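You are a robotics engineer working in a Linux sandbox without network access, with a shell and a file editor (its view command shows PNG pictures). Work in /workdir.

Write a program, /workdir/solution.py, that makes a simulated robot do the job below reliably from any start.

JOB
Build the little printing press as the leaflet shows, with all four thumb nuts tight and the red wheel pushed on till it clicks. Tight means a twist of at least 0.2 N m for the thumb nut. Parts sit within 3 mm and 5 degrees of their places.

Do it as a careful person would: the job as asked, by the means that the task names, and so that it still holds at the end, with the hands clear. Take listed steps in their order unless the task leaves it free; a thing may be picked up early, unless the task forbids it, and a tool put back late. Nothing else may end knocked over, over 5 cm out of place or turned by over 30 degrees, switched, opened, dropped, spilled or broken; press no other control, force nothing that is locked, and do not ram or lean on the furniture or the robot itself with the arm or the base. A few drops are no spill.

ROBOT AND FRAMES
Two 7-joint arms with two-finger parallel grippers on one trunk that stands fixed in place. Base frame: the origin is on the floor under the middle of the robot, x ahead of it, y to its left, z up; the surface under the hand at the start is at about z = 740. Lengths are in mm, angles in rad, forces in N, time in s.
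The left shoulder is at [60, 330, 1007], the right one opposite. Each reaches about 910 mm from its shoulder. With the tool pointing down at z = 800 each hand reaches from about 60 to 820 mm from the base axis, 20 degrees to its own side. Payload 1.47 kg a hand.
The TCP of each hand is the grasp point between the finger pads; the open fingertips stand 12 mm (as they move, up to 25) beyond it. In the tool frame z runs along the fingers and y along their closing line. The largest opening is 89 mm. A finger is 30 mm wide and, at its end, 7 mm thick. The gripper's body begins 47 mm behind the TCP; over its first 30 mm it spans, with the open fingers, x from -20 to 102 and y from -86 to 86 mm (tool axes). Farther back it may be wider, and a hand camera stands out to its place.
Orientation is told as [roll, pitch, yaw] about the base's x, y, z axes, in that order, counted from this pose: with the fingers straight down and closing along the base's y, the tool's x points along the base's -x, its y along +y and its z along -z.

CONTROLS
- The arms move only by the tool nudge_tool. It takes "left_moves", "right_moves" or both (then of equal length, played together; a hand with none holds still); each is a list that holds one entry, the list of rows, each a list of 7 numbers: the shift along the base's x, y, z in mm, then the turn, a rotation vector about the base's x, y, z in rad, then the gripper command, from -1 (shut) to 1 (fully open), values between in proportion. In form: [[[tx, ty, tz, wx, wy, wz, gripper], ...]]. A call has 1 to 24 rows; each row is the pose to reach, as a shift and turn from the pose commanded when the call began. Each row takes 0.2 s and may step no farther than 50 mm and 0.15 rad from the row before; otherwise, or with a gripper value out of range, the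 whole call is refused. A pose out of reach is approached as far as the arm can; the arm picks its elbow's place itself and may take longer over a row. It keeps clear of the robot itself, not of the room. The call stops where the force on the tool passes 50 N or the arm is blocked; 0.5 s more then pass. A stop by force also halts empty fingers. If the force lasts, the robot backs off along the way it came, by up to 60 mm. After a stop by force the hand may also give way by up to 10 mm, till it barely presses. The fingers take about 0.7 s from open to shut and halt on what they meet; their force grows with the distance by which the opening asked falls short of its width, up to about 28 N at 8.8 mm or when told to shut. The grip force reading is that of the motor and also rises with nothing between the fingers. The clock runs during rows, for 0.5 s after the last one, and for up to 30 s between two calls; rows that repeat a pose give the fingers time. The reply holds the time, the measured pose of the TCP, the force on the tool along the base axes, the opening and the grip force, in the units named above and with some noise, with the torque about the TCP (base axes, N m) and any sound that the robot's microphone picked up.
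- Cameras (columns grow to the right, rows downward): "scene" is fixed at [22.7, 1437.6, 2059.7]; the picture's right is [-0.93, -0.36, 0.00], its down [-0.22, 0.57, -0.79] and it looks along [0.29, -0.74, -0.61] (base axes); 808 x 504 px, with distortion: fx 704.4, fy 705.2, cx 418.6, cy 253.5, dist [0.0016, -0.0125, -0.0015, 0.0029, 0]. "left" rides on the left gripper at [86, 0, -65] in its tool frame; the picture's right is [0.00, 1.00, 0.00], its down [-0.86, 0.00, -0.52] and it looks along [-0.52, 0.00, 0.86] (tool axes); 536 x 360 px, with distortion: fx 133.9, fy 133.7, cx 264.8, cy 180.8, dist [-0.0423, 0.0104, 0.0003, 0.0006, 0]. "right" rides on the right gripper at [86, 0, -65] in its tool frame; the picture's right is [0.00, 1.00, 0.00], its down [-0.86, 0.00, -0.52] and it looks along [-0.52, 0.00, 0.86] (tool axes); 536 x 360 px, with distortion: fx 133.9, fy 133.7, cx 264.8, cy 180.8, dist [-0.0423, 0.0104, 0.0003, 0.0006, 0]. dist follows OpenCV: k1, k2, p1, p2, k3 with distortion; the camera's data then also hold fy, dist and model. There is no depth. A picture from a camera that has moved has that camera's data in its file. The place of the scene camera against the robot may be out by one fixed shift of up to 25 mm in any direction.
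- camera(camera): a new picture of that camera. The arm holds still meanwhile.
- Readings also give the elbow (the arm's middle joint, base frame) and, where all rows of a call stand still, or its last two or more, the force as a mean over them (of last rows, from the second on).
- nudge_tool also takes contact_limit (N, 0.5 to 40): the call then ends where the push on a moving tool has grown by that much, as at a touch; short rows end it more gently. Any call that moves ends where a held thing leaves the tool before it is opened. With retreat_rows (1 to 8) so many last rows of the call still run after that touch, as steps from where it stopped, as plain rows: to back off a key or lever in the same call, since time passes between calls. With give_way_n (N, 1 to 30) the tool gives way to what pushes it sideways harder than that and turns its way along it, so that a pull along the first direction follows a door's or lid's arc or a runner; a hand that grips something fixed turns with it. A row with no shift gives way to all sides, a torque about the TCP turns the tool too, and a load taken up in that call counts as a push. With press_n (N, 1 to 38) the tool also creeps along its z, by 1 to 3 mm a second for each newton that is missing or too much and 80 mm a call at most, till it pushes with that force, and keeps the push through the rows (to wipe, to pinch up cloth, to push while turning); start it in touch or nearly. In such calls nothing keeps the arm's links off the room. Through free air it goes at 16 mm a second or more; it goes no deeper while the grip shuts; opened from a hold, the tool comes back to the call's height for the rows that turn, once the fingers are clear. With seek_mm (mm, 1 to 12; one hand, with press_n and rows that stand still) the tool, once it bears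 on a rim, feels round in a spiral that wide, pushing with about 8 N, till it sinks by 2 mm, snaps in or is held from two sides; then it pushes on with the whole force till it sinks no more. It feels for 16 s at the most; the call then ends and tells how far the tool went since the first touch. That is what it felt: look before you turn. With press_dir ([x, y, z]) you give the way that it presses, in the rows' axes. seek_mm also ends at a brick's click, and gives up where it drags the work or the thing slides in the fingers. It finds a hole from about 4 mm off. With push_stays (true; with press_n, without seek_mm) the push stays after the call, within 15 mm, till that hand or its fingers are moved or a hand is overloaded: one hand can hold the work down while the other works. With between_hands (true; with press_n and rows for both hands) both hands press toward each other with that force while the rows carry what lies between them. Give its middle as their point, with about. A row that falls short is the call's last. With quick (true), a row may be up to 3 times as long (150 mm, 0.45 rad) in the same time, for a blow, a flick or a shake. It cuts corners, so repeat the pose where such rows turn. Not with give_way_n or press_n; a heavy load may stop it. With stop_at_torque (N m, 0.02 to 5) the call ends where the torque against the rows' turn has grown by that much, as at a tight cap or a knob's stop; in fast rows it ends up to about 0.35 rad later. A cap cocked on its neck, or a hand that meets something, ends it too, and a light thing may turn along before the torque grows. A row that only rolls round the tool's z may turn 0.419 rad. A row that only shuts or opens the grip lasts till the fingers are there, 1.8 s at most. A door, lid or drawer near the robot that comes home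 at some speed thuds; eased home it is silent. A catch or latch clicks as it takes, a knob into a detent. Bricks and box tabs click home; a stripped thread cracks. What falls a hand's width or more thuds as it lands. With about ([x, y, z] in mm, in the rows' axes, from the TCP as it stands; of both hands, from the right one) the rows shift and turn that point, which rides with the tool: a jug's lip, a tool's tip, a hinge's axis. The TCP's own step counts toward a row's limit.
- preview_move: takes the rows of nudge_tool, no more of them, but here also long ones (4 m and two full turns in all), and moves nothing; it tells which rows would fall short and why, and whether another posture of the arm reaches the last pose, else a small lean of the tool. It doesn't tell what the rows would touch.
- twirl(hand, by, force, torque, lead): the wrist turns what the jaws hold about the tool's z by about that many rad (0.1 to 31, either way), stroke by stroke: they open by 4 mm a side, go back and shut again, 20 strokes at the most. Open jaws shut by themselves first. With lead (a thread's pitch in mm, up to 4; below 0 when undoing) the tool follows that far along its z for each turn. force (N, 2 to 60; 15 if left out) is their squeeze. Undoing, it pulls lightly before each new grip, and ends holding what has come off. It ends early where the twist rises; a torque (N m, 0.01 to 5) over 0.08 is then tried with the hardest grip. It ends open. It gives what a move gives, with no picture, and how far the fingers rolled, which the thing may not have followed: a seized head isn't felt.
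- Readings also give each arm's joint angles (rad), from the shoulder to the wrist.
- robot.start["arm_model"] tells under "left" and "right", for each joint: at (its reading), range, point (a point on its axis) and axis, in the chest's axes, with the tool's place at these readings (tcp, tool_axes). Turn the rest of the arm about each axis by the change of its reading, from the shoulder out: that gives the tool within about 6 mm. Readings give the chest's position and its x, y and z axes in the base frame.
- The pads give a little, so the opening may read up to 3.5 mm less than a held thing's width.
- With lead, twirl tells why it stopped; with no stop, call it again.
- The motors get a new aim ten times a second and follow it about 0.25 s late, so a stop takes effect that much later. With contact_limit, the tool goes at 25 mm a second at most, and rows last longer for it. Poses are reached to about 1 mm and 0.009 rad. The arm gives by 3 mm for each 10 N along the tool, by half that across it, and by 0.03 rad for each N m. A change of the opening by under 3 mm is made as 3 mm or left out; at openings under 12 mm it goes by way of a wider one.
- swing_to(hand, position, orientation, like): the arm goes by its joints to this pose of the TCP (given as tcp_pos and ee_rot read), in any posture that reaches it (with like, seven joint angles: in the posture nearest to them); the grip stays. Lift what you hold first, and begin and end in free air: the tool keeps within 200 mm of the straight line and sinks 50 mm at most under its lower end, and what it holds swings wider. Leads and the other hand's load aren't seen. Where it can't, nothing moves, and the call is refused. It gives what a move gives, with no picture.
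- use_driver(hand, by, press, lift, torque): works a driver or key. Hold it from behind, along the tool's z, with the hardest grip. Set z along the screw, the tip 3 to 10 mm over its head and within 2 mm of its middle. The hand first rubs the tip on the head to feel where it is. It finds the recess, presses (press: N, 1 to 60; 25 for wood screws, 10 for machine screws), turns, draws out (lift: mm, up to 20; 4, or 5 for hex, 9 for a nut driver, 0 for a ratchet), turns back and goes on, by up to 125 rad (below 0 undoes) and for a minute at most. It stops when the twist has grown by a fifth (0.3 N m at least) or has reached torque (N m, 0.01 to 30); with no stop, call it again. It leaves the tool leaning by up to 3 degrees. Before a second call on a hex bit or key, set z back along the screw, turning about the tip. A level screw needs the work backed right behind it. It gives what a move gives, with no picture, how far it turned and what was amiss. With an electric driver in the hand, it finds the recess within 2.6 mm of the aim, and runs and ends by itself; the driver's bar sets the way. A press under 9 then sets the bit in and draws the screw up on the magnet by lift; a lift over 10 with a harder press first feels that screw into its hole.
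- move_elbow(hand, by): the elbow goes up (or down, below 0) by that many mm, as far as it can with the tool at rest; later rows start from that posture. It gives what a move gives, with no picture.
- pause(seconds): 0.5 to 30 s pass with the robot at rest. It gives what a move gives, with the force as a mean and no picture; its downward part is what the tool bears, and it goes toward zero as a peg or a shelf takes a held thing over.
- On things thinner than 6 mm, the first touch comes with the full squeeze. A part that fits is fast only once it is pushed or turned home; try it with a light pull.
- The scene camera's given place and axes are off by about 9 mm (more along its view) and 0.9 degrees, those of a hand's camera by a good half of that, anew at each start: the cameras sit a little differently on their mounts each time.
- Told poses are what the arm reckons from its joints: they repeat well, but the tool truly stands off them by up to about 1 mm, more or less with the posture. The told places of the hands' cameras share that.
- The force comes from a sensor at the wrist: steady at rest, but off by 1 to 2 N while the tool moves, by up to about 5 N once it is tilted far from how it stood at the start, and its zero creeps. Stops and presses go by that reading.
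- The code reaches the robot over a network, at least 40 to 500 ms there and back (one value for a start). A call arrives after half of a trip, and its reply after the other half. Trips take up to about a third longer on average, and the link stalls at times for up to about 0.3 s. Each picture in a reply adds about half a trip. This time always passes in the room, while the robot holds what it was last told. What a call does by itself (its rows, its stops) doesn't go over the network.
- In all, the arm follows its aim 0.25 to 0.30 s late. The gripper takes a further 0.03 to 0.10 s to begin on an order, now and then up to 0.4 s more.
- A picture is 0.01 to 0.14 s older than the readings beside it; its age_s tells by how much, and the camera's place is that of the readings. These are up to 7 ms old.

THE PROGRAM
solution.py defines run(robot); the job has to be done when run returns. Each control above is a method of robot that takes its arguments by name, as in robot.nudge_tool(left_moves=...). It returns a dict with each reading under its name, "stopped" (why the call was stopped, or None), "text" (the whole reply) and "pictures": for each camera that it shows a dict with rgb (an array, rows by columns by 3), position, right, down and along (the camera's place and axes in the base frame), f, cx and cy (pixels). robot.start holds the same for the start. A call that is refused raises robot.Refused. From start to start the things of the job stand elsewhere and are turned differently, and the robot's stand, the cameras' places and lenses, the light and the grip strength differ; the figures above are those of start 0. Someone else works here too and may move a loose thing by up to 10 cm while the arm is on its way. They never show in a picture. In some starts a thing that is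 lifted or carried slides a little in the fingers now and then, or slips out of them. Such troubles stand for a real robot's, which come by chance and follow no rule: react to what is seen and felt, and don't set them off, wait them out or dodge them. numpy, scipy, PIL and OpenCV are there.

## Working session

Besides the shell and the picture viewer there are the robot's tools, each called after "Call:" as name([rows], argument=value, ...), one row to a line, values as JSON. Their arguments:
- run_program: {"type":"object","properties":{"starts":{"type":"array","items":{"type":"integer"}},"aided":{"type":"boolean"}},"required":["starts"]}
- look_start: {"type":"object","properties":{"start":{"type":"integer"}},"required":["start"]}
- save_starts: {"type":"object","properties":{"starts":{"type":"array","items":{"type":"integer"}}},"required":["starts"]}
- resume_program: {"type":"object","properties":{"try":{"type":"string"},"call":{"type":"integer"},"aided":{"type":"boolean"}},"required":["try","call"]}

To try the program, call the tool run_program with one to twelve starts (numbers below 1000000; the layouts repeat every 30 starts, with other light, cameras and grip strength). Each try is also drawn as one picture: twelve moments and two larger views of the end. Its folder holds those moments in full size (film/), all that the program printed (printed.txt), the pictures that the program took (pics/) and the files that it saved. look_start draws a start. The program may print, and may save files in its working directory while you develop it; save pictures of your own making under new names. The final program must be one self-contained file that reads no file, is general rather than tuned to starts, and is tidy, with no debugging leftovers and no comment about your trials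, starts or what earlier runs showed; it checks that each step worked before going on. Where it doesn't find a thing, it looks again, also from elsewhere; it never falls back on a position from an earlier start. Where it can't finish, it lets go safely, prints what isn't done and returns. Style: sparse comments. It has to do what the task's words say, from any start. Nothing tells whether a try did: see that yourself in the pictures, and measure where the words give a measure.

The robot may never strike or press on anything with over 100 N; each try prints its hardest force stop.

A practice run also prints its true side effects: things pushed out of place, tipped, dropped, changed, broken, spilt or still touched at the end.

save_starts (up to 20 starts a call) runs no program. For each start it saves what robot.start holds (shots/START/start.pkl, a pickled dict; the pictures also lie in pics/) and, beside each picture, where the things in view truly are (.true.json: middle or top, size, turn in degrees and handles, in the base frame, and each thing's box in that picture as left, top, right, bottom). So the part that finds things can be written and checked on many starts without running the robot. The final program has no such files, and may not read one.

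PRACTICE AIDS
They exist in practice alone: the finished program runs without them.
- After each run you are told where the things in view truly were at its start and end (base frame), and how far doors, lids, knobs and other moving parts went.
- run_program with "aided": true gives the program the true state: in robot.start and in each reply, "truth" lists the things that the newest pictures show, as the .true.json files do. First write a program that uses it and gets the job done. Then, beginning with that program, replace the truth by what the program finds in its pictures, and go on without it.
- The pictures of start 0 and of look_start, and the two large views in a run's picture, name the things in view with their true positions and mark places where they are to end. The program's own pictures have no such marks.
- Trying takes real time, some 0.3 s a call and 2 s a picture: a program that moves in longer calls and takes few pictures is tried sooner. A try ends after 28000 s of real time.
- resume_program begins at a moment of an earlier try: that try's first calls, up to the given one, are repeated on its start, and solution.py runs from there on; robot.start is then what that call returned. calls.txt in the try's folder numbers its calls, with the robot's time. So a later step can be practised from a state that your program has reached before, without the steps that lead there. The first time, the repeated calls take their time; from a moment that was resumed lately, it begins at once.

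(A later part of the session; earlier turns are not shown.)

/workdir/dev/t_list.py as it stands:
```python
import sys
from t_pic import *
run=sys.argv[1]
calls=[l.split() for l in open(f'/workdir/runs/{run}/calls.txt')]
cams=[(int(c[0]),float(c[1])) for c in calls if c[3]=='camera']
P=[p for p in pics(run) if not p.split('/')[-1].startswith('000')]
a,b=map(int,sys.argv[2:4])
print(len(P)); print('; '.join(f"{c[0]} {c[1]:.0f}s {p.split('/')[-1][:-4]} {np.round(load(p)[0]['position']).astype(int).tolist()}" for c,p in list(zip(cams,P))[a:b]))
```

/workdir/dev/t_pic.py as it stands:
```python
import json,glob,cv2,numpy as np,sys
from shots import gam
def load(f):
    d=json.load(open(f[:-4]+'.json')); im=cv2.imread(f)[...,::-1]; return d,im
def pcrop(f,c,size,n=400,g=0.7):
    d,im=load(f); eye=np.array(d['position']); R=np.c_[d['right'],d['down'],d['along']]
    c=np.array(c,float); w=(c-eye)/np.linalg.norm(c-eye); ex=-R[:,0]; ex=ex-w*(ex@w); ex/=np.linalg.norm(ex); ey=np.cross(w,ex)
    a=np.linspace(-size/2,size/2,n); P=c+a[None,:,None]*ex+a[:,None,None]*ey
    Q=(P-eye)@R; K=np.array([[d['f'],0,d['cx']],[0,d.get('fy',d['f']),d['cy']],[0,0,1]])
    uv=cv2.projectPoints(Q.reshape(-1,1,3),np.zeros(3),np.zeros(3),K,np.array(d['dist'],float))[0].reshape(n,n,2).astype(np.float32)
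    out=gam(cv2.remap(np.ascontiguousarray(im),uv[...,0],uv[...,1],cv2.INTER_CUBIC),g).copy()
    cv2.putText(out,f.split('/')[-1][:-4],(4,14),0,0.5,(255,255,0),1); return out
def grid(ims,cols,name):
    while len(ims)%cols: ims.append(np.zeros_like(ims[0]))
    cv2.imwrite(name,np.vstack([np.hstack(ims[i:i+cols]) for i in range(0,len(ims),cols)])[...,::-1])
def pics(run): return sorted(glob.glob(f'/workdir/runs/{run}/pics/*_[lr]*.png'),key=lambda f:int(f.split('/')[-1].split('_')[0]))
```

View /workdir/runs/063_start1198/film.png

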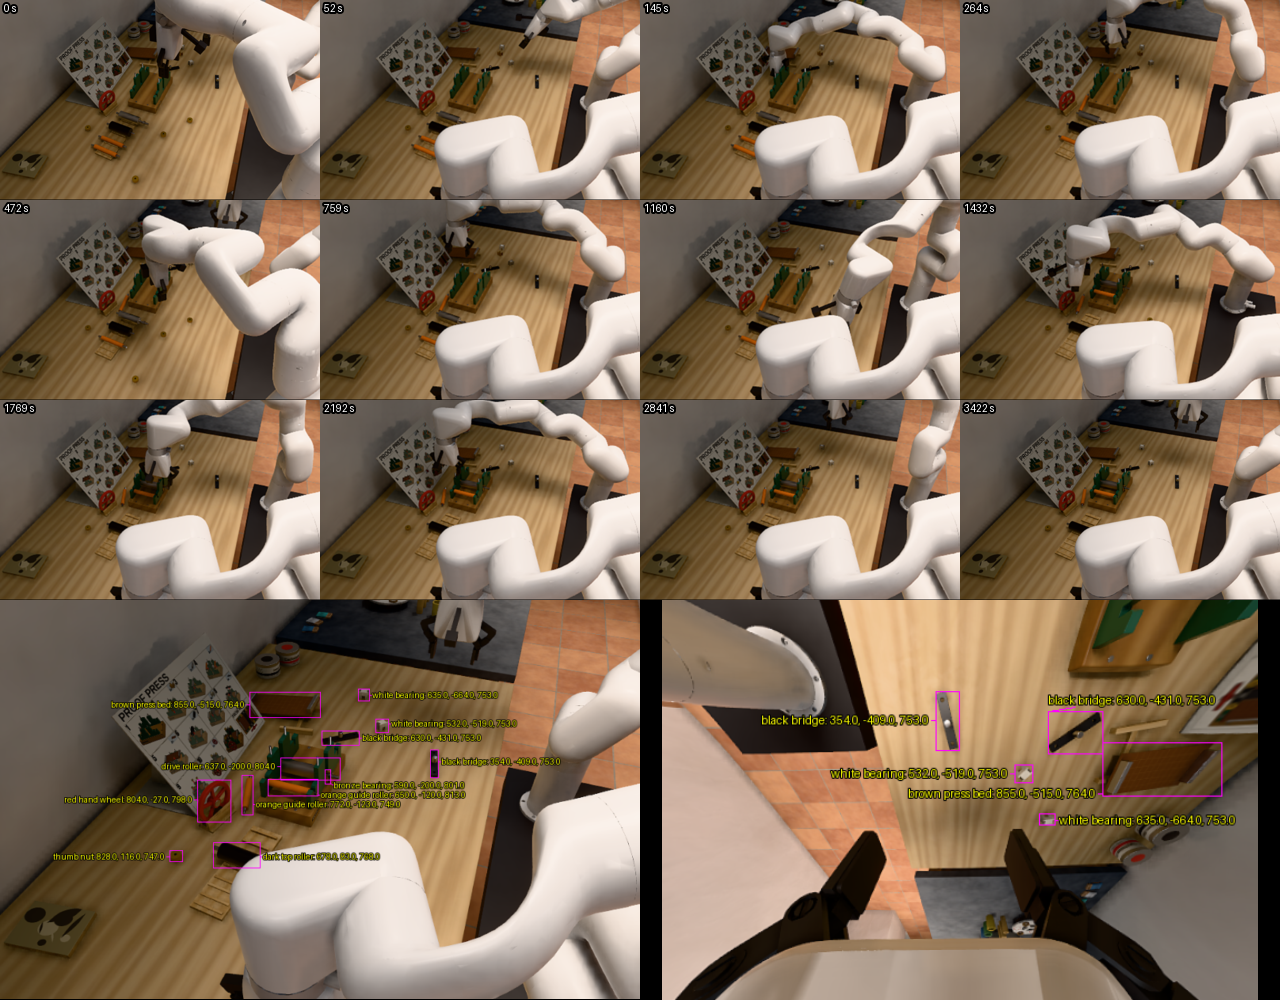

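```bash
cd /workdir/dev; export OMP_NUM_THREADS=1 OPENBLAS_NUM_THREADS=1; cmp ../solution.py clean_063.py && echo same; python - <<'E' 2>/dev/null
from t_pic import *
P={f.split('/')[-1].split('_')[0]:f for f in pics('063_start1198')}
ims=[pcrop(P[k],(790,-210,760),300,380,0.55) for k in ('052','060','074','083','087','099','106','112','118','122','125','148')]
grid(ims,4,'/tmp/b.png')
E
python t_list.py 063_start1198 100 300 | tr ';' '\n' | awk '{print $1,$2,$3,$4,$5,$6}' | awk 'NR%3==0' | tr '\n' ';'
```

```text
same
293 804s 336_right [552, -310, 984];307 845s 351_right [711, -248, 1000];324 885s 368_right [834, -310, 887];331 899s 376_right [790, -174, 998];337 920s 382_right [640, -113, 999];343 930s 388_right [495, -429, 1058];352 944s 398_left [570, -222, 1000];358 954s 404_left [495, 31, 1059];367 990s 414_right [790, -176, 998];375 1014s 422_right [615, -294, 984];388 1051s 436_right [750, -204, 984];394 1074s 442_right [728, -446, 985];400 1091s 448_right [755, -202, 984];408 1119s 457_right [676, -267, 886];425 1155s 474_right [234, 7, 984];441 1200s 491_left [370, -34, 890];453 1225s 504_left [409, -103, 999];469 1259s 520_right [233, 6, 984];480 1288s 531_right [590, -113, 968];494 1316s 546_right [757, -14, 902];513 1359s 566_left [762, 143, 906];529 1393s 582_left [719, -108, 917];541 1420s 594_right [789, 36, 997];555 1465s 609_right [804, 4, 998];571 1511s 626_right [807, -24, 997];577 1533s 632_right [811, -7, 998];583 1548s 638_right [812, -9, 997];589 1570s 644_right [810, -9, 997];595 1583s 650_right [641, -112, 998];601 1593s 657_right [495, -429, 1057];611 1609s 667_left [570, -221, 1000];617 1619s 673_left [495, 31, 1059];625 1641s 681_left [669, -199, 1030];637 1670s 693_right [454, -583, 1054];643 1680s 700_right [785, -309, 1027];651 1699s 708_right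 [650, -32, 985];662 1719s 719_left [241, 45, 985];672 1743s 729_right [240, -44, 984];680 1763s 737_right [454, -364, 1053];686 1773s 744_right [645, -88, 1027];695 1790s 753_left [472, -116, 1000];701 1800s 759_left [645, 191, 1058];710 1819s 768_right [636, -126, 984];716 1833s 774_right [634, -126, 983];722 1854s 780_right [634, -128, 984];728 1876s 787_right [635, -126, 984];734 1891s 793_right [553, -172, 999];740 1901s 799_right [726, -479, 1057];747 1914s 806_left [493, -172, 1000];753 1924s 812_left [724, 81, 1059];759 1938s 818_left [472, -196, 1000];768 1956s 827_left [494, -80, 1058];780 1986s 840_right [701, -223, 999];786 1996s 846_right [495, -539, 1058];794 2015s 854_right [688, -5, 997];805 2041s 865_left [97, 104, 1045];815 2065s 875_right [98, -103, 1044];823 2079s 884_right [560, -3, 1000];832 2097s 893_left [453, 186, 1056];838 2108s 899_left [644, -89, 1029];847 2126s 908_right [729, -48, 984];853 2148s 914_right [727, -50, 984];859 2170s 920_right [727, -50, 984];865 2192s 927_right [727, -50, 984];871 2206s 933_right [454, -474, 1054];877 2217s 939_right [725, -199, 1028];884 2230s 946_left [454, 75, 1056];
```

View /tmp/b.png

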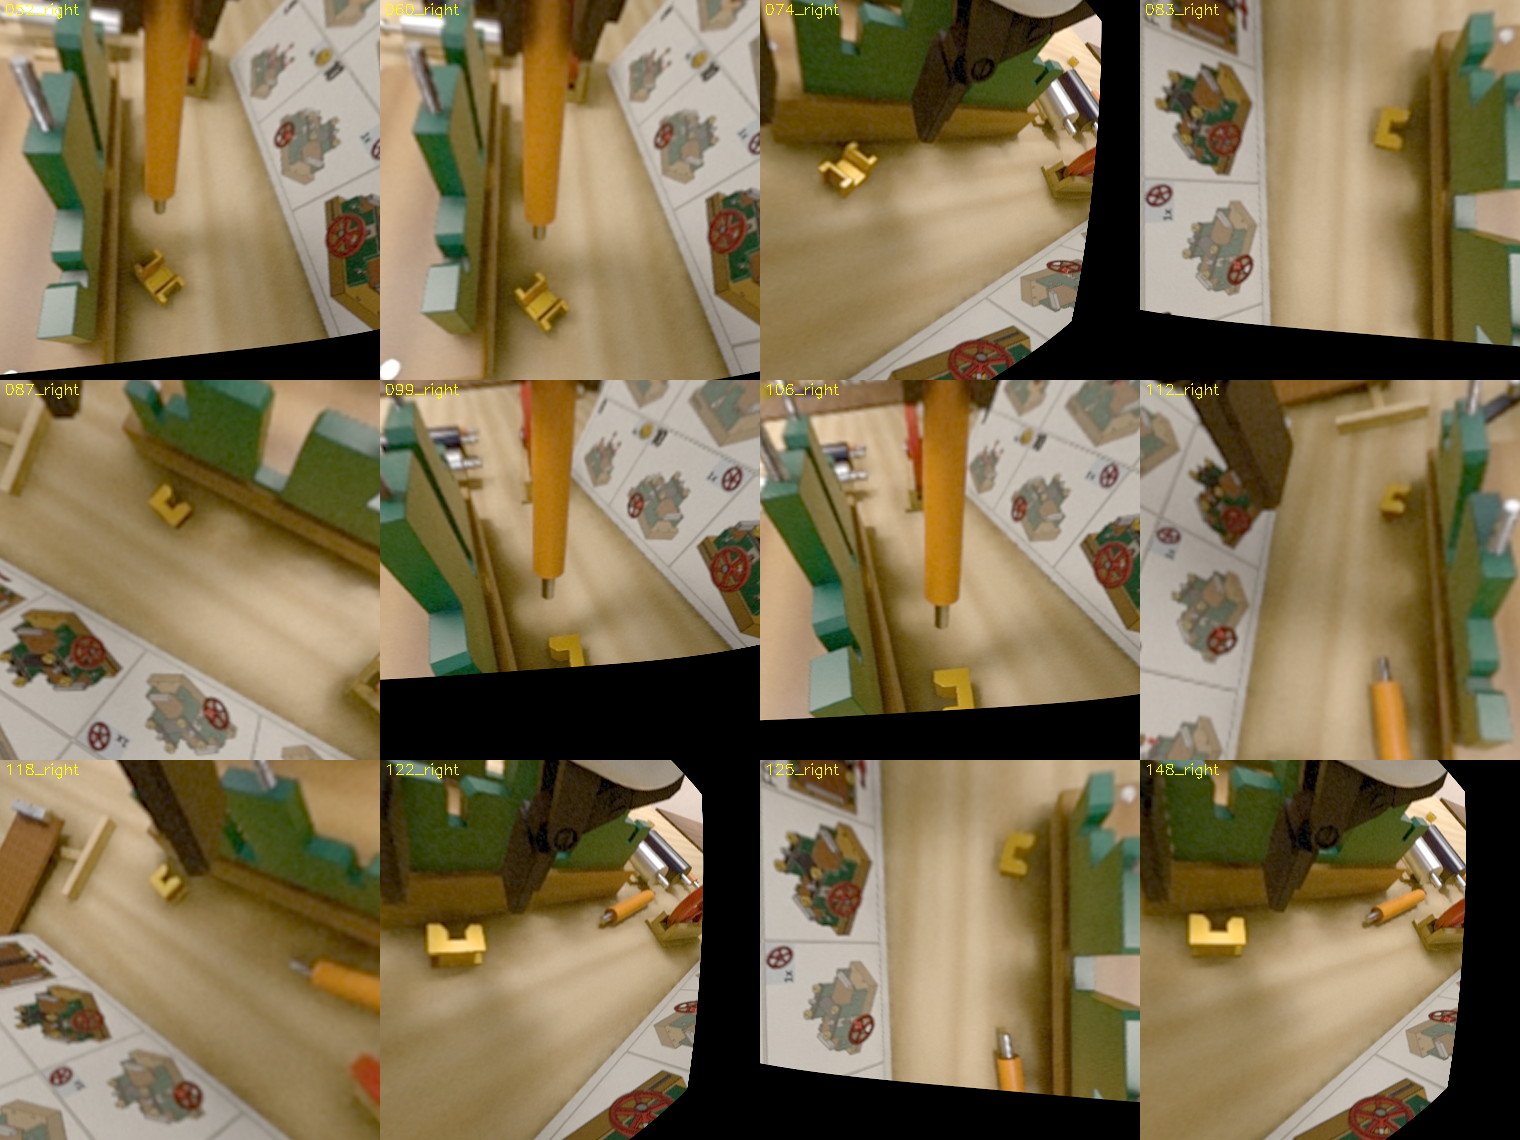

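```bash
cd /workdir/dev; export OMP_NUM_THREADS=1 OPENBLAS_NUM_THREADS=1; python - <<'E' 2>/dev/null
from t_pic import *
Y={1194:-150,1195:0,1196:-150,1197:-100,1199:-50,1200:-100,1201:-150,1202:-200,1203:-100,1204:0,1205:-150}
ims=[]
for s,y in Y.items():
    run=f'063_start{s}'; P=[p for p in pics(run) if not p.split('/')[-1].startswith('000')]
    im=pcrop(P[-1],(650,y,850),270,380,0.55); cv2.putText(im,str(s),(4,34),0,0.6,(255,0,0),2); ims.append(im)
    calls=[l.split() for l in open(f'/workdir/runs/{run}/calls.txt')]
    cams=[int(c[0]) for c in calls if c[3]=='camera']
    Z=[load(p)[0]['position'] for p in P]; ep=[]
    for i in range(12,len(P)-2):
        if abs(Z[i][2]-984.5)<2 and abs(Z[i+1][2]-984.5)<2 and abs(Z[i+2][2]-998)<3 and cams[i+2]-cams[i]<9:
            ep.append((cams[i],P[i-1].split('/')[-1][:-4],P[i].split('/')[-1][:-4],cams[i]-cams[i-1]))
    print(s,repr(open(f'/workdir/runs/{run}/printed.txt').read()),ep)
grid(ims,4,'/tmp/b.png')
E
```

```text
1194 '' [(132, '155_right', '161_right', 6), (491, '541_right', '548_right', 7)]
1195 '' [(259, '297_left', '301_right', 4)]
1196 '' [(41, '044_right', '053_right', 7)]
1197 '' [(359, '406_right', '409_right', 3)]
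1199 '' [(74, '086_right', '094_right', 7), (115, '132_left', '142_left', 9)]
1200 '' [(63, '074_right', '083_right', 7), (539, '593_left', '597_right', 4), (551, '607_left', '610_right', 3), (561, '617_left', '620_right', 3), (674, '731_left', '736_right', 5), (685, '744_left', '747_right', 3), (695, '754_left', '757_right', 3), (708, '766_left', '771_right', 5), (821, '881_left', '886_right', 5), (832, '894_left', '897_right', 3), (842, '904_left', '908_right', 3)]
1201 '' [(41, '044_right', '053_right', 7)]
1202 '' [(57, '065_right', '076_right', 8), (71, '081_right', '094_right', 10), (92, '110_right', '118_right', 7), (138, '163_left', '171_right', 7), (154, '181_right', '188_right', 7)]
1203 '' []
1204 '' []
1205 '' []
```

View /tmp/b.png

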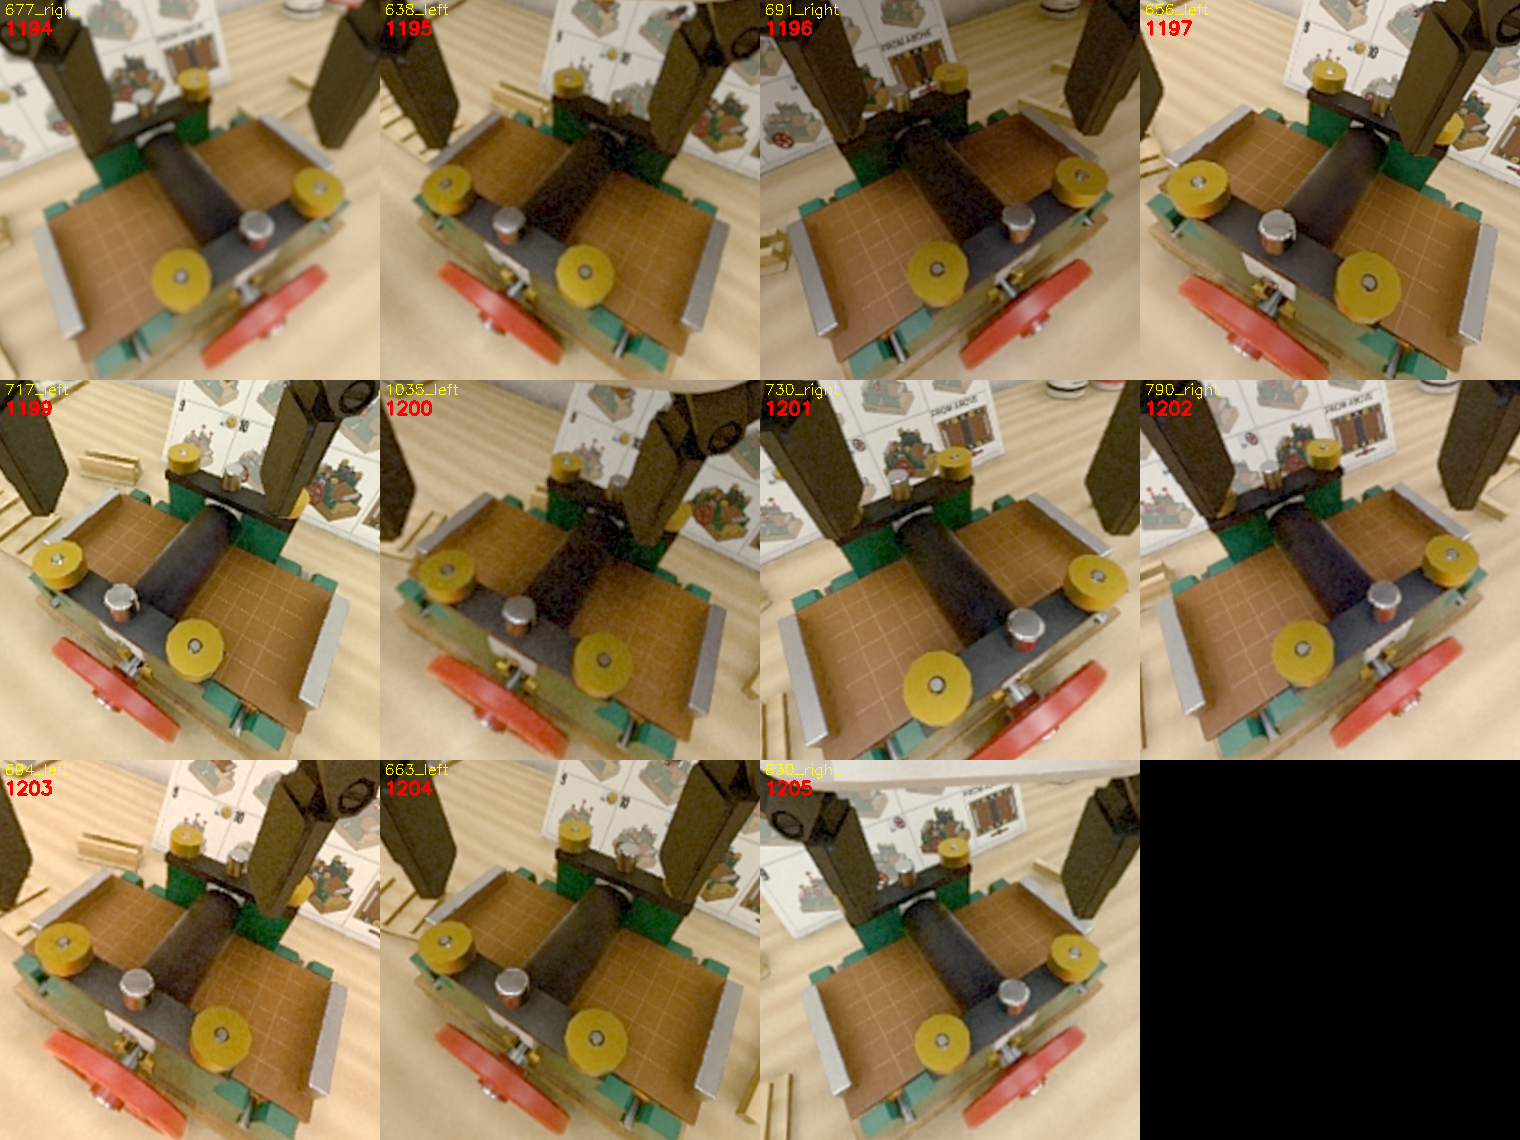

